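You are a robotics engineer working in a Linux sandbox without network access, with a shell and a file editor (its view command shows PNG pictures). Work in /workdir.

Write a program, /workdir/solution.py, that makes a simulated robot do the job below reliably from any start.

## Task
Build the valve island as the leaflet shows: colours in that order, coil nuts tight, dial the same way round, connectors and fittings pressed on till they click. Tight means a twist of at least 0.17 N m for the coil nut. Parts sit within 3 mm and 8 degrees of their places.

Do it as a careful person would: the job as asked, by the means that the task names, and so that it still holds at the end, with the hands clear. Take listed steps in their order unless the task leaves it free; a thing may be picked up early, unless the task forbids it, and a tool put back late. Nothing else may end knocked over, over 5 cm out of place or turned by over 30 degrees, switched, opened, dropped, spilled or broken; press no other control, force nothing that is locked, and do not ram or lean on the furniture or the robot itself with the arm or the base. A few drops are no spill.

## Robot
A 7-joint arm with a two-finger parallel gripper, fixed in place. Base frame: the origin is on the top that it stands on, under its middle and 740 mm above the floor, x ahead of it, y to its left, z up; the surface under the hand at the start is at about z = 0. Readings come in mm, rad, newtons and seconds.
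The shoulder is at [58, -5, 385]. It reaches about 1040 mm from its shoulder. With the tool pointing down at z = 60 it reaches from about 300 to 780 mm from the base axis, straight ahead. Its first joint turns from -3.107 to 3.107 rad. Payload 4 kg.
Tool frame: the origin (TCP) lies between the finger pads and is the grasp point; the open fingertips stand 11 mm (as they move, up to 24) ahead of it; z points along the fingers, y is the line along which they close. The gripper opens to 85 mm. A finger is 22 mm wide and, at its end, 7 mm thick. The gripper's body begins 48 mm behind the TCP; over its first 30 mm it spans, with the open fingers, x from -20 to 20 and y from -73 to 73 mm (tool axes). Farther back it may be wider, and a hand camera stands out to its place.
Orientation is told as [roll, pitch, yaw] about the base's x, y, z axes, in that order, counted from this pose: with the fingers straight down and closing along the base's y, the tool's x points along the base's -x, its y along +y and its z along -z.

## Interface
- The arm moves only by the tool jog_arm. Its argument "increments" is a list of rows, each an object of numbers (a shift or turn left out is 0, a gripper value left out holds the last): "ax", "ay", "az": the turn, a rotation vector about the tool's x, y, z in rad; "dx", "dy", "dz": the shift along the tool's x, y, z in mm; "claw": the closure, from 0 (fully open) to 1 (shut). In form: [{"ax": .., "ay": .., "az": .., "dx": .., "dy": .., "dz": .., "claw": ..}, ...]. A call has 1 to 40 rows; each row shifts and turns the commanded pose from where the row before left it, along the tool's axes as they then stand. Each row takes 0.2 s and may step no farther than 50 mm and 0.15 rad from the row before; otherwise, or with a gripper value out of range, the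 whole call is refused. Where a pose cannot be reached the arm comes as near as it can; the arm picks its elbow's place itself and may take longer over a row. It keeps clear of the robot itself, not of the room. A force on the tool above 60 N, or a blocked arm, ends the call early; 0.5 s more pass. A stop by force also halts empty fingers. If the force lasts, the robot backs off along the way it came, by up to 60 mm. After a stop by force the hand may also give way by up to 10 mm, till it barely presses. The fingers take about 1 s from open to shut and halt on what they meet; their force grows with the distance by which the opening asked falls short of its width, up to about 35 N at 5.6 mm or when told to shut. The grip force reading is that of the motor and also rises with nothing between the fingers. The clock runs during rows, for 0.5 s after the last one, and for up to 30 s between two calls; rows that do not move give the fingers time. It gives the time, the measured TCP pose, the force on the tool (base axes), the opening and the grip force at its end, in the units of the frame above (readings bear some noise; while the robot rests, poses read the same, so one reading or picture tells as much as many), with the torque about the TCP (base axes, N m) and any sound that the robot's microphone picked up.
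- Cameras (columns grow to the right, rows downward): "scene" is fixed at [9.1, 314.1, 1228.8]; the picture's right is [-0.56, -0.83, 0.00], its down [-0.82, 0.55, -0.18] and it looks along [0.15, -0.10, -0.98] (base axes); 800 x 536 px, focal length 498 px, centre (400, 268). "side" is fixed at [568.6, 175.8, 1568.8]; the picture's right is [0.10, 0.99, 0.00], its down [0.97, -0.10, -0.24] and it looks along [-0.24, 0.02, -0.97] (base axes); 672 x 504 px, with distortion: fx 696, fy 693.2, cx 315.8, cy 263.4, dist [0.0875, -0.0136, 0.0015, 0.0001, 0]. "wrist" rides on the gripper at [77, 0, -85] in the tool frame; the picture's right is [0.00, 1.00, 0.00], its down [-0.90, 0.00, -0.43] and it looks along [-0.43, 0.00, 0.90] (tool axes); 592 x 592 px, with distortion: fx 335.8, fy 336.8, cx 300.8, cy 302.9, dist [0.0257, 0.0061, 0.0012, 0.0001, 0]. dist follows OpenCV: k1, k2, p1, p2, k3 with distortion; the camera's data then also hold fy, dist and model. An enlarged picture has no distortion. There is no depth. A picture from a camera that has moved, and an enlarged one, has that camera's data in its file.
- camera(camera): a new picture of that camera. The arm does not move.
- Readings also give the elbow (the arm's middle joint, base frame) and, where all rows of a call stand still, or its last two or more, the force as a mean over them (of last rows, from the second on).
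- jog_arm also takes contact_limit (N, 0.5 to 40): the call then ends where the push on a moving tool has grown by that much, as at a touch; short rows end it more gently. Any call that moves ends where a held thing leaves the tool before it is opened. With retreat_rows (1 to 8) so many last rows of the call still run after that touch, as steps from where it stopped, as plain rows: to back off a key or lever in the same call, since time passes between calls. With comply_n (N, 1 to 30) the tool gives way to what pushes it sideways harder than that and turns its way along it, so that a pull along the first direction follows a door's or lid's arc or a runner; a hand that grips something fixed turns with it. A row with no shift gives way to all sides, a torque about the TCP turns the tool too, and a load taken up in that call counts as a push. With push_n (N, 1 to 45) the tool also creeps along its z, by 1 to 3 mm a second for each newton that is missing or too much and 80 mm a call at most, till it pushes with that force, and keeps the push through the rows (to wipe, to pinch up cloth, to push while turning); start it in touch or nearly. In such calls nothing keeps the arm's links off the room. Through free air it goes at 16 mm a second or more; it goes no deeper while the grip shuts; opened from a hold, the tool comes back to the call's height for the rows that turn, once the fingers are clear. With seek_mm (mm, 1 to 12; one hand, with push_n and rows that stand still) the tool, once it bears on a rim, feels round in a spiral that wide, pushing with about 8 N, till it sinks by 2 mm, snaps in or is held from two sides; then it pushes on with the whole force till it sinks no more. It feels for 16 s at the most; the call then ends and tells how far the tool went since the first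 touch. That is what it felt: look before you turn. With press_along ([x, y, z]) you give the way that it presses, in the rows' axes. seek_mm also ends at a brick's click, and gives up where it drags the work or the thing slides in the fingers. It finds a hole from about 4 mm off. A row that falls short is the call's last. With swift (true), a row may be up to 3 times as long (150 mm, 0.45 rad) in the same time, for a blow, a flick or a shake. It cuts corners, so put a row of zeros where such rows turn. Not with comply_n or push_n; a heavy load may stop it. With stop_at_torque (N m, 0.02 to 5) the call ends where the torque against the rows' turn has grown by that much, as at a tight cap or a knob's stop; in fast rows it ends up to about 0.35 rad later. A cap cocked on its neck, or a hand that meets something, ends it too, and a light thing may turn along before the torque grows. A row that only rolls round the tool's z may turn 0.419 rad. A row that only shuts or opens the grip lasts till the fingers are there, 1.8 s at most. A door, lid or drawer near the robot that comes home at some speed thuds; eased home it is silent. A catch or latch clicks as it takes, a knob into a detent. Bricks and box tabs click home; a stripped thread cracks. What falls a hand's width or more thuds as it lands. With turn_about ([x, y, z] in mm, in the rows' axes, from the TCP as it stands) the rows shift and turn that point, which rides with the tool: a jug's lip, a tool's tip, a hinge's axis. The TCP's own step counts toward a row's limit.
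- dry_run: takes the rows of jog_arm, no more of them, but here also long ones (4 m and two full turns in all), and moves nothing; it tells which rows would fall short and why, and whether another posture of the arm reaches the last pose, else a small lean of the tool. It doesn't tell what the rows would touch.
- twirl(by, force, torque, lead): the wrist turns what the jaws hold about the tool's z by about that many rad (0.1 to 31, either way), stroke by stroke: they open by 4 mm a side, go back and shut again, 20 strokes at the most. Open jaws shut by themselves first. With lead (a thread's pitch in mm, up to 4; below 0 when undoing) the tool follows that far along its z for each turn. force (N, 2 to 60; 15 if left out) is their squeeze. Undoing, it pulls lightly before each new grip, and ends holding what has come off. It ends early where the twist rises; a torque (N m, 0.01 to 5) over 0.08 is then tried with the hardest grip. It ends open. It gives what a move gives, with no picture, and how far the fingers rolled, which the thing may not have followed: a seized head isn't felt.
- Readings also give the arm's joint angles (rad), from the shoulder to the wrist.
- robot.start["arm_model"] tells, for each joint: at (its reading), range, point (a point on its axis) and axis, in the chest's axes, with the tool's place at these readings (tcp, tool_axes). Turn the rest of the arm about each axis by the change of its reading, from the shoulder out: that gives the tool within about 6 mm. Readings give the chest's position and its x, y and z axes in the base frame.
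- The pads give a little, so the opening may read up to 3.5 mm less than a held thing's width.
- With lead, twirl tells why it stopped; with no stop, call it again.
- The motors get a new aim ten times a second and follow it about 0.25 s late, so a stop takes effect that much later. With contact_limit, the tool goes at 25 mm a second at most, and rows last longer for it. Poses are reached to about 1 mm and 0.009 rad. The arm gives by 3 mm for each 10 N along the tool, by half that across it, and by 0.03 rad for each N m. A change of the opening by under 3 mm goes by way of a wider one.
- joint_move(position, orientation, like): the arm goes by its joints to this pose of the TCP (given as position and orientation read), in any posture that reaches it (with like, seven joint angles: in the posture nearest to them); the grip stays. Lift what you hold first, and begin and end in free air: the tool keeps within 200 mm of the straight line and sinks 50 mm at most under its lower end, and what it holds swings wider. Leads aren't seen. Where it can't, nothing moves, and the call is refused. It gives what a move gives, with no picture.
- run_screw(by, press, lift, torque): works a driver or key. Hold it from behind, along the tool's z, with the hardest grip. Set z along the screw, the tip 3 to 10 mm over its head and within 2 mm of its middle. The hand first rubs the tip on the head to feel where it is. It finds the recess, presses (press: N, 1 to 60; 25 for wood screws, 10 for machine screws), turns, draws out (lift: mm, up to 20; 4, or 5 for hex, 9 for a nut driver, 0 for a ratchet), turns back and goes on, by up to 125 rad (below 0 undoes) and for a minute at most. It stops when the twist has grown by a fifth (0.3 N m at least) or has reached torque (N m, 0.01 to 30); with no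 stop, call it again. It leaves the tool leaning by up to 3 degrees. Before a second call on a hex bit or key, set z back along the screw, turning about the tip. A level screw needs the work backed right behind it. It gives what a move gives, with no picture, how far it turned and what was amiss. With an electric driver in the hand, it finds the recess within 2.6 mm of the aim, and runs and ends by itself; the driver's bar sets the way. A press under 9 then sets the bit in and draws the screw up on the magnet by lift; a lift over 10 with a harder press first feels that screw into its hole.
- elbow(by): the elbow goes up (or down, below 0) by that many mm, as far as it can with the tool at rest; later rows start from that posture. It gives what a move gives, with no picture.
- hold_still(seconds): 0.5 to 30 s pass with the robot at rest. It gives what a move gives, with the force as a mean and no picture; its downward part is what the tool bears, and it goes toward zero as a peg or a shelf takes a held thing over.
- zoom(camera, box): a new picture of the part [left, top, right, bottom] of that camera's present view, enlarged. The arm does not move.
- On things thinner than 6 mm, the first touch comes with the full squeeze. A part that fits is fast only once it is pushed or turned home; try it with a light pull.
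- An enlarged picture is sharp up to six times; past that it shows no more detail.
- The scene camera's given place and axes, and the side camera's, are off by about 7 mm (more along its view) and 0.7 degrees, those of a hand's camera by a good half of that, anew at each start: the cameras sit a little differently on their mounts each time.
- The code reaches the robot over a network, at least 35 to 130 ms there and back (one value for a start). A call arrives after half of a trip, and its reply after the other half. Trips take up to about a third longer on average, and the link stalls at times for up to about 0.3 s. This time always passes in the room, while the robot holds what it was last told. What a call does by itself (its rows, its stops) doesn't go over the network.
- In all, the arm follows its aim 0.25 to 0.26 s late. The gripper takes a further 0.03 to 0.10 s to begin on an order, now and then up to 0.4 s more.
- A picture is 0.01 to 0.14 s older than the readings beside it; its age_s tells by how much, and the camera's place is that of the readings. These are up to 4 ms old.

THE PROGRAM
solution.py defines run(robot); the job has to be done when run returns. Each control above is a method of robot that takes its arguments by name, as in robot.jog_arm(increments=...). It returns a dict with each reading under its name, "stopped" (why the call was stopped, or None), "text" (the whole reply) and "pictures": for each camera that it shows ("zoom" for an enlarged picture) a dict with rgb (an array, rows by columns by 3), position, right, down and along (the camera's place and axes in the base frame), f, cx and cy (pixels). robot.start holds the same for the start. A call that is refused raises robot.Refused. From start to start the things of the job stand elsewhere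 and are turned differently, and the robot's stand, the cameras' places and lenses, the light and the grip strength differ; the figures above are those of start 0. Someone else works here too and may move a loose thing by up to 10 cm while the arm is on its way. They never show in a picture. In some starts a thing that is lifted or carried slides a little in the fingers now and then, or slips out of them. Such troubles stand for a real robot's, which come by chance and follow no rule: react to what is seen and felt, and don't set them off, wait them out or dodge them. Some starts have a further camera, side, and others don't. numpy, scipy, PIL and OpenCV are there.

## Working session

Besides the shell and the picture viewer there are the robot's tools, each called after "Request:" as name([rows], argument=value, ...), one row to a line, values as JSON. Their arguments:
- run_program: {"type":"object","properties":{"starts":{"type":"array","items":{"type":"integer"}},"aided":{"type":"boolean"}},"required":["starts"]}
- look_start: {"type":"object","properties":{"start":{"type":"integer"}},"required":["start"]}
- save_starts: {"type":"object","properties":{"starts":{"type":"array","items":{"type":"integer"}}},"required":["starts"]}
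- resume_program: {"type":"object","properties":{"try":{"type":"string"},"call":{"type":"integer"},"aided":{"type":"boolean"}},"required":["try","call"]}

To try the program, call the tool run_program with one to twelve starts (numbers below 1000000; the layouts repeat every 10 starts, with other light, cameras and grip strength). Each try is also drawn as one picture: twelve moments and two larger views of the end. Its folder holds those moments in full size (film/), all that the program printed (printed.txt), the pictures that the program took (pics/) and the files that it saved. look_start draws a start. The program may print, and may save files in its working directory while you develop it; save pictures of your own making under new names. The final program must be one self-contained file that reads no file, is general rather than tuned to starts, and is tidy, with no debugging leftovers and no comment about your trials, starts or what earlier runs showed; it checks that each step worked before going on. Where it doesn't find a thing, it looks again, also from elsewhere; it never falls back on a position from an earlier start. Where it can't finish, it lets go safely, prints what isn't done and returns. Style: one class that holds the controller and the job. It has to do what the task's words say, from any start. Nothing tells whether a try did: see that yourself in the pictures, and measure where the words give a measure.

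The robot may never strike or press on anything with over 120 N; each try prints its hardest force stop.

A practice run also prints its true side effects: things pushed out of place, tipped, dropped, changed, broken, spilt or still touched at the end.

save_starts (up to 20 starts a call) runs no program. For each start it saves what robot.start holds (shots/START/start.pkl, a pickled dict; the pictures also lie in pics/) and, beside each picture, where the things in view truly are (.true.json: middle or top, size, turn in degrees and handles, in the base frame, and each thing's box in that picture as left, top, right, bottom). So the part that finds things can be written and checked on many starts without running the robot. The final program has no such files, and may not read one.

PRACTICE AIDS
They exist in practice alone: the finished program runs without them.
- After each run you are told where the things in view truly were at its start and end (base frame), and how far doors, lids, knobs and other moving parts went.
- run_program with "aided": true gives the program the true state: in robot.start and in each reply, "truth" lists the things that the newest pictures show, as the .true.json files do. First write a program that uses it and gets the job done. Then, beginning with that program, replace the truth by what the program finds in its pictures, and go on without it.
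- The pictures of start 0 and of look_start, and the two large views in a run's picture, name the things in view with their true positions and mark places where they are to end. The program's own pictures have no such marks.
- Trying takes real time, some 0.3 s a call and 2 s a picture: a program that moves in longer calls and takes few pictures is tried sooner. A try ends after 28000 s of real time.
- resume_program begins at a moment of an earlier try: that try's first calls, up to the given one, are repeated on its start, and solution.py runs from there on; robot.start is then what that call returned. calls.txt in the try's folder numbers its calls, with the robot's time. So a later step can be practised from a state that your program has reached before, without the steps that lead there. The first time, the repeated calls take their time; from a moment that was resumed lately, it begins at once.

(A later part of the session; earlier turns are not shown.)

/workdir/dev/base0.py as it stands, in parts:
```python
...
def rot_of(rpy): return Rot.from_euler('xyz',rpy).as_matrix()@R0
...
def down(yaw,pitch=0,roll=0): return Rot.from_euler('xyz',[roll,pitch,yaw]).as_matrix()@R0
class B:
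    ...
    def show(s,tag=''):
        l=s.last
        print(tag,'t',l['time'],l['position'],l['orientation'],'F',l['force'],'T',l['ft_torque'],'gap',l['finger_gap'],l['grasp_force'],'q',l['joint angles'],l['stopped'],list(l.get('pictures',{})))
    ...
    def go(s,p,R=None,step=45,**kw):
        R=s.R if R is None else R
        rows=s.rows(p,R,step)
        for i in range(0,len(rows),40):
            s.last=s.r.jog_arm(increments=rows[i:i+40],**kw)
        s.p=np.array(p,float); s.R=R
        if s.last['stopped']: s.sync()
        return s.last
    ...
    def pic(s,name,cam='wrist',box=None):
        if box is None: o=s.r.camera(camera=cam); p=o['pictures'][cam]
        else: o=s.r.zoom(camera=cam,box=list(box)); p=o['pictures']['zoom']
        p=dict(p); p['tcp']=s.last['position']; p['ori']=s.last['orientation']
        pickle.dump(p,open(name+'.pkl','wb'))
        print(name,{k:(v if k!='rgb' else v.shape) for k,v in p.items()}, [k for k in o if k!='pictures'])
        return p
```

Request:
run_program(starts=[0], aided=true)

```text
start 0: the program ran to its end; ended at 4 s after 9 calls; force stops 0; side effects: none; picture: runs/003_start0/film.png
truly, at the start (base frame, mm): valve body middle [174.0, 583.0, 12.0], turned 109.0 degrees; solenoid coil middle [76.0, 306.0, 15.0], turned -141.0 degrees; valve body middle [519.0, 460.0, 12.0], turned -158.0 degrees; solenoid coil middle [365.0, 431.0, 15.0], turned -114.0 degrees; valve body middle [306.0, 654.0, 12.0], turned 171.0 degrees; solenoid coil middle [218.0, 440.0, 15.0], turned -40.0 degrees; valve body middle [373.0, 524.0, 12.0], turned -28.0 degrees; solenoid coil middle [424.0, 684.0, 15.0], turned 15.0 degrees; coil nut middle [379.0, -239.0, 7.0], turned 104.0 degrees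; coil connector middle [178.0, 146.0, 13.0], turned -12.0 degrees; coil nut middle [489.0, -114.0, 7.0], turned -155.0 degrees; coil connector middle [68.0, -192.0, 13.0], turned 30.0 degrees; coil nut middle [222.0, -257.0, 7.0], turned 163.0 degrees; coil connector middle [407.0, -49.0, 13.0], turned -68.0 degrees; coil nut middle [322.0, -290.0, 7.0], turned 68.0 degrees; coil connector middle [157.0, -175.0, 13.0], turned 78.0 degrees
truly, at the end (base frame, mm): valve body middle [174.0, 583.0, 12.0], turned 109.0 degrees; solenoid coil middle [76.0, 306.0, 15.0], turned -141.0 degrees; valve body middle [519.0, 460.0, 12.0], turned -158.0 degrees; solenoid coil middle [365.0, 431.0, 15.0], turned -114.0 degrees; valve body middle [306.0, 654.0, 12.0], turned 171.0 degrees; solenoid coil middle [218.0, 440.0, 15.0], turned -40.0 degrees; valve body middle [373.0, 524.0, 12.0], turned -28.0 degrees; solenoid coil middle [424.0, 684.0, 15.0], turned 15.0 degrees; coil nut middle [379.0, -239.0, 7.0], turned 104.0 degrees; coil connector middle [178.0, 146.0, 13.0], turned -12.0 degrees; coil nut middle [489.0, -114.0, 7.0], turned -155.0 degrees; coil connector middle [68.0, -192.0, 13.0], turned 30.0 degrees; coil nut middle [222.0, -257.0, 7.0], turned 163.0 degrees; coil connector middle [407.0, -49.0, 13.0], turned -68.0 degrees; coil nut middle [322.0, -290.0, 7.0], turned 68.0 degrees; coil connector middle [157.0, -175.0, 13.0], turned 78.0 degrees
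ay([ 9.011e-01, -1.000e-04,  4.337e-01]), 'along': array([ 0.4337, -0.0011, -0.9011]), 'f': 677.8, 'cx': 13.3, 'cy': 405.1, 'age_s': 0.037, 'rgb': (592, 592, 3), 'tcp': [331.8, 130.3, 250.0], 'ori': [-0.003, -0.005, -0.002]} ['stopped', 'text', '2.02 times; it has an f, cx and cy of its own', 'truth']
[{'name': 'valve body', 'centre': [174.0, 583.0, 12.0], 'size': [30.0, 68.0, 24.0], 'yaw': 109.0, 'tilt': 0, 'foot_top_z': [0.0, 24.0]}, {'name': 'solenoid coil', 'centre': [76.0, 306.0, 15.0], 'size': [28.0, 64.0, 30.0], 'yaw': -141.0, 'tilt': 0, 'foot_top_z': [0.0, 30.0]}, {'name': 'valve body', 'centre': [519.0, 460.0, 12.0], 'size': [30.0, 68.0, 24.0], 'yaw': -158.0, 'tilt': 0, 'foot_top_z': [0.0, 24.0]}, {'name': 'solenoid coil', 'centre': [365.0, 431.0, 15.0], 'size': [28.0, 64.0, 30.0], 'yaw': -114.0, 'tilt': 0, 'foot_top_z': [0.0, 30.0]}, {'name': 'valve body', 'centre': [306.0, 654.0, 12.0], 'size': [30.0, 68.0, 24.0], 'yaw': 171.0, 'tilt': 0, 'foot_top_z': [0.0, 24.0]}, {'name': 'solenoid coil', 'centre': [218.0, 440.0, 15.0], 'size': [28.0, 64.0, 30.0], 'yaw': -40.0, 'tilt': 0, 'foot_top_z': [0.0, 30.0]}, {'name': 'valve body', 'centre': [373.0, 524.0, 12.0], 'size': [30.0, 68.0, 24.0], 'yaw': -28.0, 'tilt': 0, 'foot_top_z': [0.0, 24.0]}, {'name': 'solenoid coil', 'centre': [424.0, 684.0, 15.0], 'size': [28.0, 64.0, 30.0], 'yaw': 15.0, 'tilt': 0, 'foot_top_z': [0.0, 30.0]}, {'name': 'coil nut', 'centre': [379.0, -239.0, 7.0], 'size': [24.0, 24.0, 14.0], 'yaw': 104.0, 'tilt': 0, 'foot_top_z': [0.0, 14.0]}, {'name': 'coil connector', 'centre': [178.0, 146.0, 13.0], 'size': [22.0, 30.0, 26.0], 'yaw': -12.0, 'tilt': 0, 'foot_top_z': [0.0, 26.0]}, {'name': 'coil nut', 'centre': [489.0, -114.0, 7.0], 'size': [24.0, 24.0, 14.0], 'yaw': -155.0, 'tilt': 0, 'foot_top_z': [0.0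, 14.0]}, {'name': 'coil connector', 'centre': [68.0, -192.0, 13.0], 'size': [22.0, 30.0, 26.0], 'yaw': 30.0, 'tilt': 0, 'foot_top_z': [0.0, 26.0]}, {'name': 'coil nut', 'centre': [222.0, -257.0, 7.0], 'size': [24.0, 24.0, 14.0], 'yaw': 163.0, 'tilt': 0, 'foot_top_z': [0.0, 14.0]}, {'name': 'coil connector', 'centre': [407.0, -49.0, 13.0], 'size': [22.0, 30.0, 26.0], 'yaw': -68.0, 'tilt': 0, 'foot_top_z': [0.0, 26.0]}, {'name': 'coil nut', 'centre': [322.0, -290.0, 7.0], 'size': [24.0, 24.0, 14.0], 'yaw': 68.0, 'tilt': 0, 'foot_top_z': [0.0, 14.0]}, {'name': 'coil connector', 'centre': [157.0, -175.0, 13.0], 'size': [22.0, 30.0, 26.0], 'yaw': 78.0, 'tilt': 0, 'foot_top_z': [0.0, 26.0]}]
```

```bash
cd /workdir; ls -R runs/003_start0; cut -c1-600 runs/003_start0/printed.txt; cat runs/003_start0/calls.txt | cut -c1-200
```

```text
runs/003_start0:
a.pkl
b.pkl
c.pkl
calls.txt
d.pkl
e.pkl
f.pkl
film
film.png
pics
printed.txt
solution.py

runs/003_start0/film:
00_0s.png
01_0s.png
02_0s.png
03_0s.png
04_0s.png
05_0s.png
06_4s.png
07_4s.png
08_4s.png
09_4s.png
10_4s.png
11_4s.png

runs/003_start0/pics:
000_scene.json
000_scene.png
000_side.json
000_side.png
000_wrist.json
000_wrist.png
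002_wrist.json
002_wrist.png
003_zoom.json
003_zoom.png
005_wrist.json
005_wrist.png
007_wrist.json
007_wrist.png
008_zoom.json
008_zoom.png
009_zoom.json
009_zoom.png
[{'name': 'valve body', 'centre': [174.0, 583.0, 12.0], 'size': [30.0, 68.0, 24.0], 'yaw': 109.0, 'tilt': 0, 'foot_top_z': [0.0, 24.0]}, {'name': 'solenoid coil', 'centre': [76.0, 306.0, 15.0], 'size': [28.0, 64.0, 30.0], 'yaw': -141.0, 'tilt': 0, 'foot_top_z': [0.0, 30.0]}, {'name': 'valve body', 'centre': [519.0, 460.0, 12.0], 'size': [30.0, 68.0, 24.0], 'yaw': -158.0, 'tilt': 0, 'foot_top_z': [0.0, 24.0]}, {'name': 'solenoid coil', 'centre': [365.0, 431.0, 15.0], 'size': [28.0, 64.0, 30.0], 'yaw': -114.0, 'tilt': 0, 'foot_top_z': [0.0, 30.0]}, {'name': 'valve body', 'centre': [306.0, 654.0,
['Refused', 'start']
 t 1.2 [430.6, 129.5, 329.6] [-0.004, -0.302, 0.004] F [-0.1, -0.1, -0.5] T [0.0, 0.03, -0.03] gap 85.1 0.1 q [-0.517, 0.288, -1.152, 2.032, 0.604, 0.82, 2.176] None []
time: 1.2
position: [430.6, 129.5, 329.6]
orientation: [-0.004, -0.302, 0.004]
force: [-0.1, -0.1, -0.5]
ft_torque: [0.0, 0.03, -0.03]
finger_gap: 85.1
grasp_force: 0.1
joint angles: [-0.517, 0.288, -1.152, 2.032, 0.604, 0.82, 2.176]
elbow: [154.5, -61.2, 790.2]
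joints allow a turn about the tool's z of: [5.585, -1.571]
chest position: [0.1, 0.1, 384.9]
chest axes: [[1.0, 0.0, 0.0], [0.0, 1.0, 0.0], [0.0, 0.0, 1.0]]
a {'position': array([333.4, 130.4, 387.8]), 'right': array([-4.8e-03,  1.0e+00, -4.0e-04]), 'down': array([0.7335, 0.0037, 0.6797]), 'along': array([ 0.6797,  0.003 , -0.7335]), 'f': 335.8, 'cx': 300.8, 'cy': 302.9, 'fy': 336.8, 'dist': array([0.0257, 0.0061, 0.0012, 0.0001, 0.    ]), 'model': 'radial', 'age_s': 0.036, 'rgb': (592, 592, 3), 'tcp': [430.6, 129.5, 329.6], 'ori': [-0.004, -0.302, 0.004]} ['stopped', 'text', 'taken', 'truth']
b {'position': array([333.5, 130.3, 387.9]), 'right': array([-4.7e-03,  1.0e+00, -1.0e-04]), 'down': array([0.7343, 0.0035, 0.6789]), 'along': array([ 0.6789,  0.0032, -0.7343]), 'f': 502.0, 'cx': 297.1, 'cy': 373.0, 'age_s': 0.029, 'rgb': (592, 592, 3), 'tcp': [430.6, 129.5, 329.6], 'ori': [-0.004, -0.302, 0.004]} ['stopped', 'text', '1.49 times; it has an f, cx and cy of its own', 'truth']
 t 2.4 [420.6, 130.0, 250.5] [-0.002, 0.002, -0.002] F [0.8, -0.3, 0.0] T [0.01, -0.02, -0.01] gap 85.1 0.0 q [-0.349, 0.602, -1.018, 1.925, 0.623, 0.972, 2.176] None []
c {'position': array([345.1, 130.8, 335.5]), 'right': array([6.e-04, 1.e+00, 3.e-04]), 'down': array([ 9.027e-01, -7.000e-04,  4.302e-01]), 'along': array([ 0.4302,  0.    , -0.9027]), 'f': 335.8, 'cx': 300.8, 'cy': 302.9, 'fy': 336.8, 'dist': array([0.0257, 0.0061, 0.0012, 0.0001, 0.    ]), 'model': 'radial', 'age_s': 0.035, 'rgb': (592, 592, 3), 'tcp': [420.6, 130.0, 250.5], 'ori': [-0.002, 0.002, -0.002]} ['stopped', 'text', 'taken', 'truth']
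 t 3.5 [331.8, 130.3, 250.0] [-0.003, -0.005, -0.002] F [0.4, 0.3, 0.6] T [0.01, -0.02, 0.0] gap 85.1 0.0 q [-0.4, 0.443, -1.112, 2.173, 0.552, 0.84, 2.082] None []
d {'position': array([255.7, 131.5, 334.5]), 'right': array([ 5.e-04,  1.e+00, -1.e-03]), 'down': array([9.002e-01, 1.000e-04, 4.354e-01]), 'along': array([ 0.4354, -0.0011, -0.9002]), 'f': 335.8, 'cx': 300.8, 'cy': 302.9, 'fy': 336.8, 'dist': array([0.0257, 0.0061, 0.0012, 0.0001, 0.    ]), 'model': 'radial', 'age_s': 0.018, 'rgb': (592, 592, 3), 'tcp': [331.8, 130.3, 250.0], 'ori': [-0.003, -0.005, -0.002]} ['stopped', 'text', 'taken', 'truth']
e {'position': array([255.8, 131.5, 334.6]), 'right': array([ 4.e-04,  1.e+00, -7.e-04]), 'down': array([ 0.9007, -0.    ,  0.4343]), 'along': array([ 4.343e-01, -8.000e-04, -9.007e-01]), 'f': 677.8, 'cx': 597.4, 'cy': 405.1, 'age_s': 0.044, 'rgb': (592, 592, 3), 'tcp': [331.8, 130.3, 250.0], 'ori': [-0.003, -0.005, -0.002]} ['stopped', 'text', '2.02 times; it has an f, cx and cy of its own', 'truth']
f {'position': array([256.1, 131.5, 334.7]), 'right': array([ 6.e-04,  1.e+00, -9.e-04]), 'down': array([ 9.011e-01, -1.000e-04,  4.337e-01]), 'along': array([ 0.4337, -0.0011, -0.9011]), 'f': 677.8, 'cx': 13.3, 'cy': 405.1, 'age_s': 0.037, 'rgb': (592, 592, 3), 'tcp': [331.8, 130.3, 250.0], 'ori': [-0.003, -0.005, -0.002]} ['stopped', 'text', '2.02 times; it has an f, cx and cy of its own', 'truth']
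[{'name': 'valve body', 'centre': [174.0, 583.0, 12.0], 'size': [30.0, 68.0, 24.0], 'yaw': 109.0, 'tilt': 0, 'foot_top_z': [0.0, 24.0]}, {'name': 'solenoid coil', 'centre': [76.0, 306.0, 15.0], 'size': [28.0, 64.0, 30.0], 'yaw': -141.0, 'tilt': 0, 'foot_top_z': [0.0, 30.0]}, {'name': 'valve body', 'centre': [519.0, 460.0, 12.0], 'size': [30.0, 68.0, 24.0], 'yaw': -158.0, 'tilt': 0, 'foot_top_z': [0.0, 24.0]}, {'name': 'solenoid coil', 'centre': [365.0, 431.0, 15.0], 'size': [28.0, 64.0, 30.0], 'yaw': -114.0, 'tilt': 0, 'foot_top_z': [0.0, 30.0]}, {'name': 'valve body', 'centre': [306.0, 654.0,
1 1.2 s jog_arm
2 1.2 s camera
3 1.3 s zoom
4 2.4 s jog_arm
5 2.5 s camera
6 3.5 s jog_arm
7 3.5 s camera
8 3.6 s zoom
9 3.6 s zoom
```

View /workdir/runs/003_start0/pics/002_wrist.png

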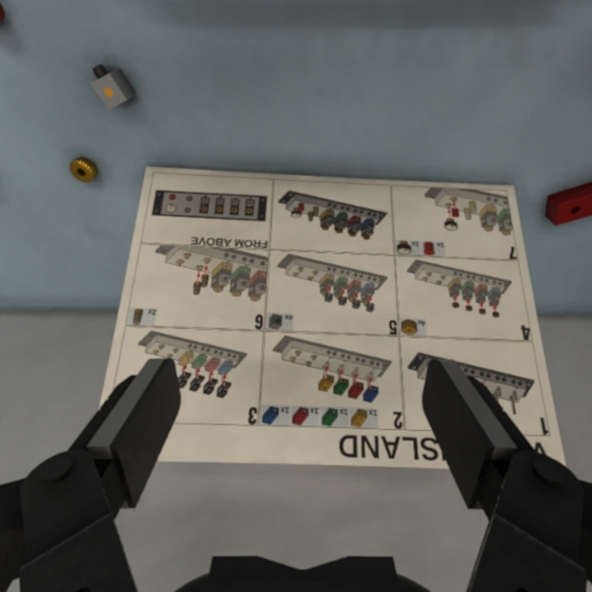

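View /workdir/runs/003_start0/pics/007_wrist.png

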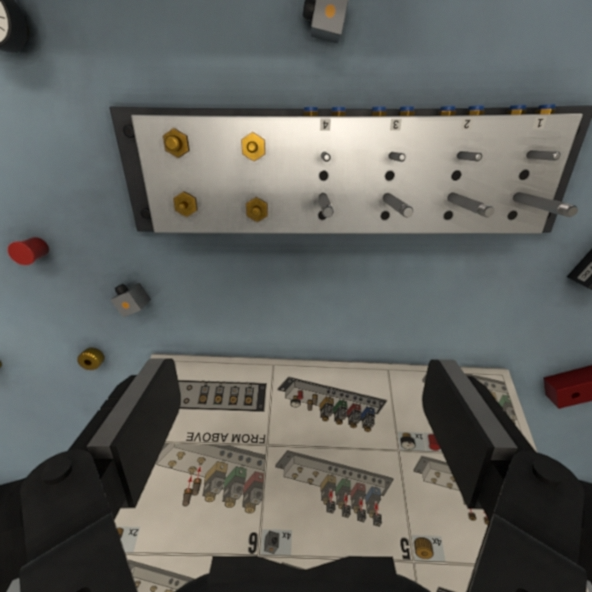

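```bash
cd /workdir; cat >> dev/base0.py <<'EOF'
    def zoom_at(s,name,P,half_mm):
        p=np.array(s.last['position']); R=rot_of(s.last['orientation'])
        c=p+R@np.array([77,0,-85.]); 
        r=R@np.array([0,1,0.]); d=R@np.array([-0.902,0,-0.4316]); a=R@np.array([-0.4316,0,0.902])
        v=np.array(P)-c
        u=300.8+335.8*(v@r)/(v@a); w=302.9+335.8*(v@d)/(v@a); h=half_mm*335.8/(v@a)
        u=np.clip(u,h,592-h); w=np.clip(w,h,592-h)
        return s.pic(name,box=[int(u-h),int(w-h),int(u+h),int(w+h)])
EOF
cat dev/base0.py > solution.py; cat >> solution.py <<'EOF'
def run(robot):
    b=B(robot)
    b.go([470,130,300],down(0,-0.6)); b.show(); 
    b.pic('a')
    b.go([420,130,330],down(0,-0.6)); b.show(); 
    b.pic('b')
    for i,y in enumerate([50,130,210]):
        for j,x in enumerate([120,240,360]):
            b.pic(f'p{i}{j}',box=[x-10,y-20,x+130,y+120])
EOF
```

```text
(no output)
```

Request:
run_program(starts=[0])

```text
start 0: the program ran to its end; ended at 4 s after 13 calls; force stops 0; side effects: none; picture: runs/004_start0/film.png
truly, at the start (base frame, mm): valve body middle [174.0, 583.0, 12.0], turned 109.0 degrees; solenoid coil middle [76.0, 306.0, 15.0], turned -141.0 degrees; valve body middle [519.0, 460.0, 12.0], turned -158.0 degrees; solenoid coil middle [365.0, 431.0, 15.0], turned -114.0 degrees; valve body middle [306.0, 654.0, 12.0], turned 171.0 degrees; solenoid coil middle [218.0, 440.0, 15.0], turned -40.0 degrees; valve body middle [373.0, 524.0, 12.0], turned -28.0 degrees; solenoid coil middle [424.0, 684.0, 15.0], turned 15.0 degrees; coil nut middle [379.0, -239.0, 7.0], turned 104.0 degrees; coil connector middle [178.0, 146.0, 13.0], turned -12.0 degrees; coil nut middle [489.0, -114.0,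 7.0], turned -155.0 degrees; coil connector middle [68.0, -192.0, 13.0], turned 30.0 degrees; coil nut middle [222.0, -257.0, 7.0], turned 163.0 degrees; coil connector middle [407.0, -49.0, 13.0], turned -68.0 degrees; coil nut middle [322.0, -290.0, 7.0], turned 68.0 degrees; coil connector middle [157.0, -175.0, 13.0], turned 78.0 degrees
truly, at the end (base frame, mm): valve body middle [174.0, 583.0, 12.0], turned 109.0 degrees; solenoid coil middle [76.0, 306.0, 15.0], turned -141.0 degrees; valve body middle [519.0, 460.0, 12.0], turned -158.0 degrees; solenoid coil middle [365.0, 431.0, 15.0], turned -114.0 degrees; valve body middle [306.0, 654.0, 12.0], turned 171.0 degrees; solenoid coil middle [218.0, 440.0, 15.0], turned -40.0 degrees; valve body middle [373.0, 524.0, 12.0], turned -28.0 degrees; solenoid coil middle [424.0, 684.0, 15.0], turned 15.0 degrees; coil nut middle [379.0, -239.0, 7.0], turned 104.0 degrees; coil connector middle [178.0, 146.0, 13.0], turned -12.0 degrees; coil nut middle [489.0, -114.0, 7.0], turned -155.0 degrees; coil connector middle [68.0, -192.0, 13.0], turned 30.0 degrees; coil nut middle [222.0, -257.0, 7.0], turned 163.0 degrees; coil connector middle [407.0, -49.0, 13.0], turned -68.0 degrees; coil nut middle [322.0, -290.0, 7.0], turned 68.0 degrees; coil connector middle [157.0, -175.0, 13.0], turned 78.0 degrees
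'tcp': [419.6, 130.9, 328.7], 'ori': [0.0, -0.604, 0.002]} ['stopped', 'text', '4.27 times; it has an f, cx and cy of its own']
p10 {'position': array([309.9, 131.4, 355.1]), 'right': array([-0.0027,  1.    ,  0.0019]), 'down': array([ 4.990e-01, -2.000e-04,  8.666e-01]), 'along': array([ 0.8666,  0.0033, -0.499 ]), 'f': 1433.1, 'cx': 807.1, 'cy': 815.2, 'age_s': 0.015, 'rgb': (592, 592, 3), 'tcp': [419.6, 130.9, 328.7], 'ori': [0.0, -0.604, 0.002]} ['stopped', 'text', '4.27 times; it has an f, cx and cy of its own']
p11 {'position': array([309.9, 131.4, 355.1]), 'right': array([-0.0027,  1.    ,  0.0019]), 'down': array([ 4.992e-01, -2.000e-04,  8.665e-01]), 'along': array([ 0.8665,  0.0032, -0.4992]), 'f': 1421.5, 'cx': 299.3, 'cy': 811.7, 'age_s': 0.042, 'rgb': (592, 592, 3), 'tcp': [419.6, 130.9, 328.7], 'ori': [0.0, -0.604, 0.002]} ['stopped', 'text', '4.23 times; it has an f, cx and cy of its own']
p12 {'position': array([310. , 131.4, 355.1]), 'right': array([-0.0027,  1.    ,  0.0019]), 'down': array([ 4.992e-01, -2.000e-04,  8.665e-01]), 'along': array([ 0.8665,  0.0032, -0.4992]), 'f': 1433.1, 'cx': -208.4, 'cy': 815.2, 'age_s': 0.035, 'rgb': (592, 592, 3), 'tcp': [419.6, 130.9, 328.7], 'ori': [0.0, -0.604, 0.002]} ['stopped', 'text', '4.27 times; it has an f, cx and cy of its own']
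p20 {'position': array([310. , 131.4, 355.1]), 'right': array([-0.0026,  1.    ,  0.0019]), 'down': array([ 4.993e-01, -3.000e-04,  8.664e-01]), 'along': array([ 0.8664,  0.0032, -0.4993]), 'f': 1427.3, 'cx': 805.5, 'cy': 477.2, 'age_s': 0.018, 'rgb': (592, 592, 3), 'tcp': [419.6, 130.9, 328.7], 'ori': [0.0, -0.604, 0.002]} ['stopped', 'text', '4.25 times; it has an f, cx and cy of its own']
p21 {'position': array([310. , 131.4, 355.1]), 'right': array([-0.0026,  1.    ,  0.0019]), 'down': array([ 4.993e-01, -3.000e-04,  8.664e-01]), 'along': array([ 0.8664,  0.0032, -0.4993]), 'f': 1421.5, 'cx': 299.3, 'cy': 476.6, 'age_s': 0.045, 'rgb': (592, 592, 3), 'tcp': [419.6, 130.9, 328.7], 'ori': [0.0, -0.604, 0.002]} ['stopped', 'text', '4.23 times; it has an f, cx and cy of its own']
p22 {'position': array([310.2, 131.4, 355. ]), 'right': array([-0.0024,  1.    ,  0.0019]), 'down': array([ 4.994e-01, -6.000e-04,  8.664e-01]), 'along': array([ 0.8664,  0.003 , -0.4994]), 'f': 1427.3, 'cx': -206.9, 'cy': 477.2, 'age_s': 0.038, 'rgb': (592, 592, 3), 'tcp': [419.6, 130.9, 328.7], 'ori': [0.0, -0.604, 0.002]} ['stopped', 'text', '4.25 times; it has an f, cx and cy of its own']
```

```bash
cd /workdir; cat > dev/mont.py <<'EOF'
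import sys,cv2,numpy as np,pickle
# usage: mont.py out cols size rot files...
out,cols,size,rot=sys.argv[1],int(sys.argv[2]),int(sys.argv[3]),int(sys.argv[4])
ims=[]
for f in sys.argv[5:]:
    im=pickle.load(open(f,'rb'))['rgb'][...,::-1] if f.endswith('.pkl') else cv2.imread(f)
    if rot: im=im[::-1,::-1]
    h,w=im.shape[:2]; s=size/max(h,w)
    im=cv2.resize(np.ascontiguousarray(im),(int(w*s),int(h*s)),interpolation=cv2.INTER_AREA if s<1 else cv2.INTER_CUBIC)
    c=np.zeros((size,size,3),np.uint8); c[:im.shape[0],:im.shape[1]]=im
    cv2.putText(c,f.split('/')[-1][:-4],(3,14),0,0.5,(0,255,255),1)
    ims.append(c)
while len(ims)%cols: ims.append(np.zeros_like(ims[0]))
cv2.imwrite(out,np.vstack([np.hstack(ims[i:i+cols]) for i in range(0,len(ims),cols)]))
EOF
d=runs/004_start0; python3 dev/mont.py m1.png 3 560 1 $d/p22.pkl $d/p21.pkl $d/p20.pkl $d/p12.pkl $d/p11.pkl $d/p10.pkl $d/p02.pkl $d/p01.pkl $d/p00.pkl; python3 dev/mont.py m2.png 2 592 1 $d/a.pkl $d/b.pkl
```

```text
(no output)
```

View /workdir/m1.png

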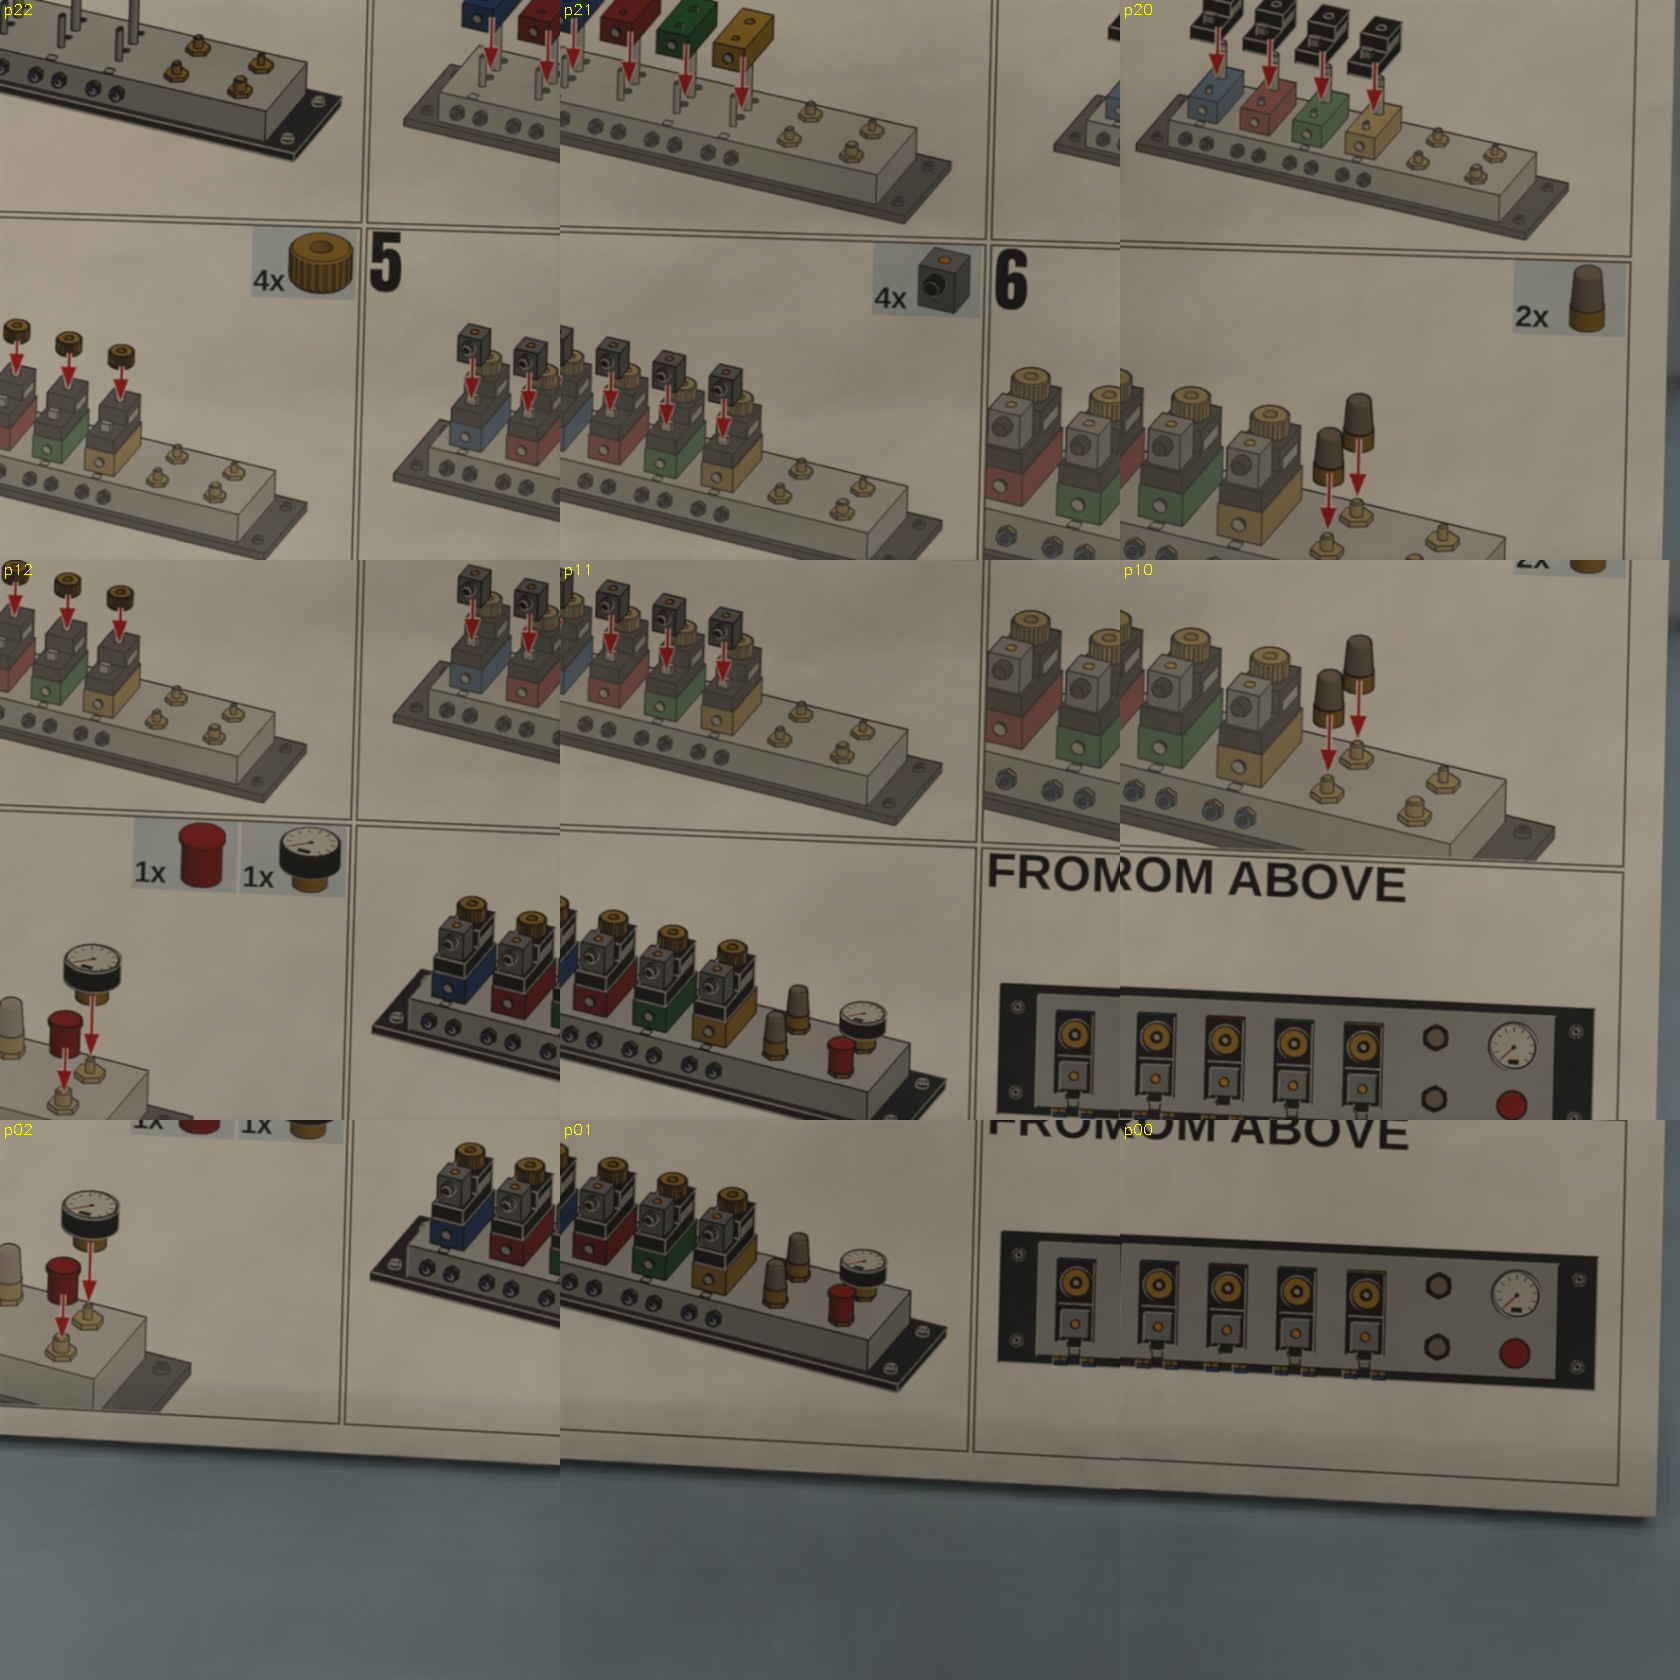

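View /workdir/m2.png

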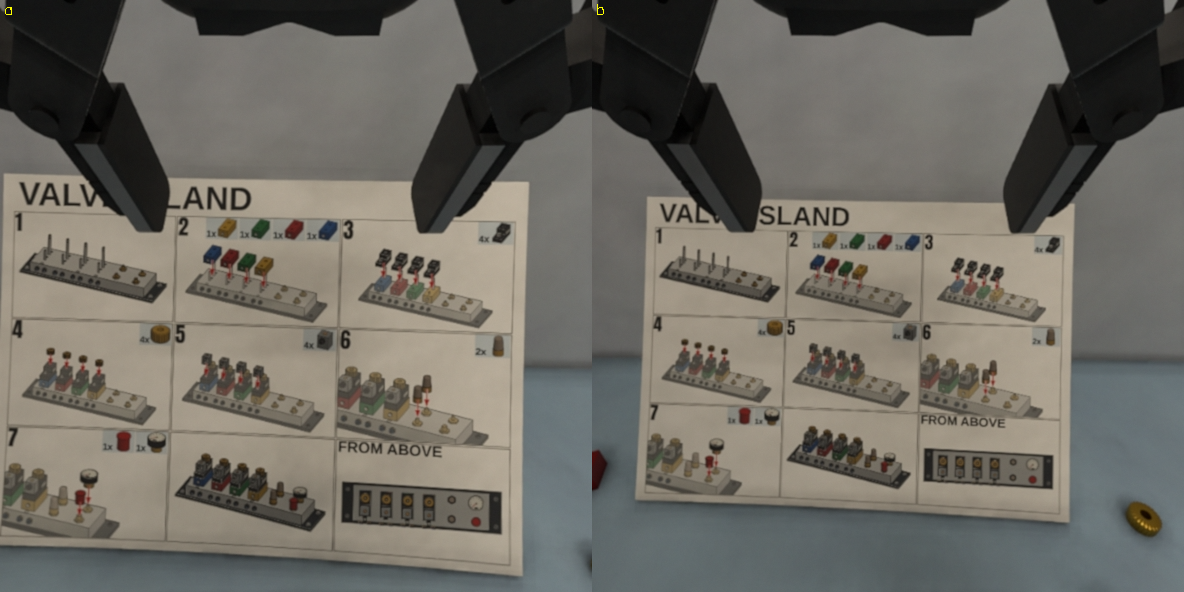

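```bash
cd /workdir; python3 - <<'EOF'
import json,numpy as np
c=json.load(open('start0/pics/000_scene.json'))
def g(u,v,z):
    d=np.array(c['along'])+np.array(c['right'])*(u-c['cx'])/c['f']+np.array(c['down'])*(v-c['cy'])/c['f']
    p=np.array(c['position']); return (p+d*(z-p[2])/d[2]).round()
print(g(497,213,30),g(470,152,25),g(469,91,15),g(490,76,15),g(434,119,7))
print(g(411,299,100),g(465,377,100),g(500,243,100))
EOF
python3 - <<'EOF'
import re
s=open('/workdir/dev/base0.py').read()
s=s.replace("        print(name,{k:(v if k!='rgb' else v.shape) for k,v in p.items()}, [k for k in o if k!='pictures'])\n","")
s+='''    def look(s,P,dist,yaw,pitch):
        R=down(yaw,pitch); a=R@np.array([-0.4316,0,0.902])
        c=np.array(P)-a*dist
        s.go(c-R@np.array([77,0,-85.]),R)
        s.last=s.r.hold_still(seconds=0.5)
'''
open('/workdir/dev/base0.py','w').write(s)
EOF
cat dev/base0.py > solution.py; cat >> solution.py <<'EOF'
def run(robot):
    b=B(robot)
    b.go([330,130,300],down(0,0))
    for i,y in enumerate([255,160,30]):
        P=[292,y,40]
        b.look(P,210,0,0.446); b.show(); b.pic(f'man{i}w'); b.zoom_at(f'man{i}',P,55)
        b.look(P,200,0,-0.3); b.show(); b.zoom_at(f'mans{i}',[292,y,60],55)
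    b.go([400,300,250],down(0.5,0))
    for n,P,yaw in [('body',[373,524,12],0.9),('coil',[218,440,15],0.9)]:
        b.look(P,200,yaw,0.446); b.show(); b.zoom_at(n+'_top',P,45)
        b.look(P,200,yaw,-0.3); b.show(); b.zoom_at(n+'_a',P,45)
        b.look(P,230,yaw-1.4,-0.2); b.show(); b.zoom_at(n+'_b',P,45)
    b.go([400,100,300],down(0,0)); b.go([400,-150,250],down(-0.3,0))
    for n,P,yaw in [('nut',[379,-239,7],-0.5),('conn',[407,-49,13],-0.5),('cap',[357,-135,13],-0.5),('sil',[480,-220,15],-0.5),('gauge',[200,-108,15],-0.5)]:
        b.look(P,260 if n=='gauge' else 200,yaw,0.446); b.show(); b.zoom_at(n+'_top',P,30)
        if n=='gauge': b.look(P,260,-1.0,0.9)
        else: b.look(P,200,yaw,-0.3)
        b.show(); b.zoom_at(n+'_a',P,30)
        b.go(b.p+[0,0,60])
EOF
```

```text
[172. -87.  30.] [ 343. -126.   25.] [ 487. -227.   15.] [ 492. -299.   15.] [ 476. -108.    7.]
[107. 218. 100.] [-104.  216.  100.] [100. -27. 100.]
```

```bash
cd /workdir; sed -i "s/\[357,-135,13\]/[352,-133,13]/; s/\[480,-220,15\]/[498,-233,15]/; s/\[200,-108,15\]/[180,-92,25]/" solution.py
```

```text
(no output)
```

Request:
run_program(starts=[0])

```text
start 0: the program ran to its end; ended at 90 s after 78 calls; force stops 0; side effects: none; picture: runs/005_start0/film.png
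truly, at the start (base frame, mm): valve body middle [174.0, 583.0, 12.0], turned 109.0 degrees; solenoid coil middle [76.0, 306.0, 15.0], turned -141.0 degrees; valve body middle [519.0, 460.0, 12.0], turned -158.0 degrees; solenoid coil middle [365.0, 431.0, 15.0], turned -114.0 degrees; valve body middle [306.0, 654.0, 12.0], turned 171.0 degrees; solenoid coil middle [218.0, 440.0, 15.0], turned -40.0 degrees; valve body middle [373.0, 524.0, 12.0], turned -28.0 degrees; solenoid coil middle [424.0, 684.0, 15.0], turned 15.0 degrees; coil nut middle [379.0, -239.0, 7.0], turned 104.0 degrees; coil connector middle [178.0, 146.0, 13.0], turned -12.0 degrees; coil nut middle [489.0, -114.0, 7.0], turned -155.0 degrees; coil connector middle [68.0, -192.0, 13.0], turned 30.0 degrees; coil nut middle [222.0, -257.0, 7.0], turned 163.0 degrees; coil connector middle [407.0, -49.0, 13.0], turned -68.0 degrees; coil nut middle [322.0, -290.0, 7.0], turned 68.0 degrees; coil connector middle [157.0, -175.0, 13.0], turned 78.0 degrees
truly, at the end (base frame, mm): valve body middle [174.0, 583.0, 12.0], turned 109.0 degrees; solenoid coil middle [76.0, 306.0, 15.0], turned -141.0 degrees; valve body middle [519.0, 460.0, 12.0], turned -158.0 degrees; solenoid coil middle [365.0, 431.0, 15.0], turned -114.0 degrees; valve body middle [306.0, 654.0, 12.0], turned 171.0 degrees; solenoid coil middle [218.0, 440.0, 15.0], turned -40.0 degrees; valve body middle [373.0, 524.0, 12.0], turned -28.0 degrees; solenoid coil middle [424.0, 684.0, 15.0], turned 15.0 degrees; coil nut middle [379.0, -239.0, 7.0], turned 104.0 degrees; coil connector middle [178.0, 146.0, 13.0], turned -12.0 degrees; coil nut middle [489.0, -114.0, 7.0], turned -155.0 degrees; coil connector middle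 [68.0, -192.0, 13.0], turned 30.0 degrees; coil nut middle [222.0, -257.0, 7.0], turned 163.0 degrees; coil connector middle [407.0, -49.0, 13.0], turned -68.0 degrees; coil nut middle [322.0, -290.0, 7.0], turned 68.0 degrees; coil connector middle [157.0, -175.0, 13.0], turned 78.0 degrees
, -0.225, 0.691] F [-0.9, -0.1, -0.6] T [0.02, 0.01, 0.0] gap 85.1 0.0 q [0.229, 1.052, -0.983, 1.852, 1.293, 0.653, 1.967] None []
 t 36.5 [370.6, 462.7, 150.9] [-0.033, 0.0, -0.651] F [-0.1, -0.8, -0.6] T [-0.02, -0.01, 0.0] gap 85.1 0.1 q [0.593, 1.023, -0.778, 1.353, 0.735, 1.098, 1.009] None []
 t 40.5 [262.8, 399.2, 141.6] [0.223, 0.506, 0.845] F [0.2, 0.1, -0.3] T [0.02, -0.01, -0.01] gap 85.1 0.0 q [0.424, 1.347, -1.216, 1.307, 0.733, 1.504, 2.372] None []
 t 43.8 [212.4, 350.8, 144.3] [0.196, -0.225, 0.691] F [-0.2, -0.6, -0.8] T [0.01, 0.03, 0.03] gap 85.1 0.1 q [0.393, 0.831, -1.002, 2.323, 1.667, 0.581, 1.169] None []
 t 47.7 [207.2, 402.5, 177.9] [-0.031, 0.003, -0.653] F [0.2, -0.7, -0.2] T [0.02, -0.02, 0.06] gap 85.1 0.0 q [0.623, 0.841, -0.948, 1.829, 0.813, 0.953, 0.546] None []
 t 55.2 [308.3, -333.1, 52.6] [-0.042, 0.648, -0.681] F [-0.5, 0.8, -0.2] T [0.0, 0.02, 0.0] gap 85.1 0.1 q [-1.267, 1.484, -1.061, 1.213, 1.009, 1.721, 2.658] None []
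 t 58.1 [255.6, -291.9, 66.2] [-0.035, -0.101, -0.648] F [0.0, -0.2, -0.3] T [0.01, -0.01, 0.0] gap 85.1 0.1 q [-1.71, 1.225, -1.133, 2.265, 1.689, 1.011, 1.953] None []
 t 61.9 [367.8, -149.1, 67.2] [-0.04, 0.644, -0.672] F [0.0, -0.1, 0.6] T [0.03, 0.05, 0.03] gap 85.1 0.1 q [-1.056, 1.443, -1.115, 1.52, 0.874, 1.52, 2.222] None []
 t 65.2 [313.9, -109.3, 78.3] [-0.035, -0.099, -0.649] F [-0.7, 0.5, 0.1] T [0.0, 0.01, -0.03] gap 85.1 0.1 q [-1.037, 1.11, -1.054, 2.485, 1.763, 0.976, 1.077] None []
 t 69.1 [302.3, -225.9, 71.4] [-0.037, 0.644, -0.676] F [-0.2, 0.1, 0.1] T [-0.03, 0.0, 0.01] gap 85.1 0.1 q [-1.257, 1.408, -1.082, 1.564, 0.922, 1.559, 2.374] None []
 t 73.6 [248.6, -185.2, 83.9] [-0.035, -0.098, -0.648] F [-0.3, 0.0, 0.0] T [0.0, 0.0, -0.01] gap 85.1 0.0 q [-1.55, 1.527, -1.499, 2.536, 1.7, 1.534, 1.503] None []
 t 78.8 [428.1, -347.7, 38.8] [-0.044, 0.646, -0.675] F [0.0, 0.8, 0.2] T [-0.01, -0.01, 0.02] gap 85.1 0.0 q [-0.956, 1.646, -1.232, 0.616, 1.176, 1.944, 2.827] None []
 t 81.9 [372.3, -304.4, 50.9] [-0.031, -0.096, -0.644] F [0.2, -0.5, -0.1] T [-0.04, -0.01, 0.0] gap 85.1 0.0 q [-1.485, 1.428, -1.286, 1.976, 1.655, 1.241, 1.995] None []
 t 85.9 [155.5, -168.7, 177.6] [-0.042, 0.646, -0.681] F [0.4, -0.4, -0.9] T [0.03, 0.01, 0.0] gap 85.1 0.0 q [-1.611, 1.278, -1.381, 2.086, 0.855, 1.628, 2.126] None []
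 t 88.5 [161.0, -233.6, 139.6] [-0.253, 1.051, -1.363] F [-0.9, -0.2, -0.1] T [-0.02, -0.01, 0.01] gap 85.1 0.0 q [-1.653, 1.47, -1.061, 1.51, 0.654, 1.843, 2.231] None []
```

```bash
cd /workdir; d=runs/005_start0; head -9 $d/printed.txt | cut -c1-220; head -30 $d/calls.txt | tr '\n' ';'; python3 dev/mont.py m1.png 3 560 1 $d/man0.pkl $d/man1.pkl $d/man2.pkl $d/mans0.pkl $d/mans1.pkl $d/mans2.pkl
```

```text
 t 5.1 [324.8, 255.1, 140.7] [-0.003, 0.447, -0.004] F [-0.2, 0.0, -0.1] T [0.01, -0.03, -0.02] gap 85.1 0.0 q [0.044, 1.021, -0.895, 1.742, 0.494, 1.058, 2.039] None []
 t 9.4 [256.1, 254.6, 128.3] [0.003, -0.297, 0.0] F [0.2, -0.3, 1.4] T [0.01, -0.01, -0.01] gap 85.1 0.1 q [1.197, 0.585, 0.033, 2.421, 1.506, 0.253, 0.482] None []
 t 13.1 [327.0, 160.2, 139.8] [-0.003, 0.444, -0.004] F [-0.2, -0.2, -0.4] T [-0.03, 0.02, 0.0] gap 85.1 0.1 q [-0.187, 0.984, -0.911, 1.89, 0.564, 1.038, 2.133] None []
 t 16.5 [272.8, 160.7, 131.7] [-0.002, -0.117, -0.002] F [0.1, 0.3, -0.2] T [-0.03, 0.0, 0.0] gap 85.1 0.0 q [0.754, 0.511, 0.024, 2.524, 1.281, 0.07, 1.129] None []
 t 20.0 [342.7, 30.6, 129.7] [0.0, 0.625, -0.002] F [-0.4, 0.3, -0.2] T [0.0, -0.03, 0.01] gap 85.1 0.1 q [-0.447, 1.082, -0.848, 1.777, 0.572, 1.274, 2.45] None []
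 t 23.3 [285.2, 30.4, 132.0] [-0.002, 0.016, 0.0] F [0.4, -0.6, -0.3] T [0.0, 0.0, 0.0] gap 85.1 0.1 q [-0.419, 0.646, -0.754, 2.525, 1.288, 0.442, 1.651] None []
 t 29.1 [426.6, 460.1, 113.0] [0.215, 0.505, 0.845] F [-0.2, -1.1, -0.2] T [-0.02, 0.01, -0.01] gap 85.1 0.0 q [0.775, 1.576, -0.984, 0.079, 0.749, 2.016, 3.042] None []
 t 32.7 [375.2, 413.0, 117.9] [0.196, -0.225, 0.691] F [-0.9, -0.1, -0.6] T [0.02, 0.01, 0.0] gap 85.1 0.0 q [0.229, 1.052, -0.983, 1.852, 1.293, 0.653, 1.967] None []
 t 36.5 [370.6, 462.7, 150.9] [-0.033, 0.0, -0.651] F [-0.1, -0.8, -0.6] T [-0.02, -0.01, 0.0] gap 85.1 0.1 q [0.593, 1.023, -0.778, 1.353, 0.735, 1.098, 1.009] None []
1 1.7 s jog_arm;2 4.0 s jog_arm;3 5.1 s hold_still;4 5.1 s camera;5 5.2 s zoom;6 8.4 s jog_arm;7 9.4 s hold_still;8 9.5 s zoom;9 12.1 s jog_arm;10 13.1 s hold_still;11 13.2 s camera;12 13.2 s zoom;13 15.4 s jog_arm;14 16.5 s hold_still;15 16.5 s zoom;16 18.9 s jog_arm;17 20.0 s hold_still;18 20.0 s camera;19 20.1 s zoom;20 22.2 s jog_arm;21 23.3 s hold_still;22 23.3 s zoom;23 25.5 s jog_arm;24 28.0 s jog_arm;25 29.1 s hold_still;26 29.1 s zoom;27 31.6 s jog_arm;28 32.7 s hold_still;29 32.7 s zoom;30 35.5 s jog_arm;
```

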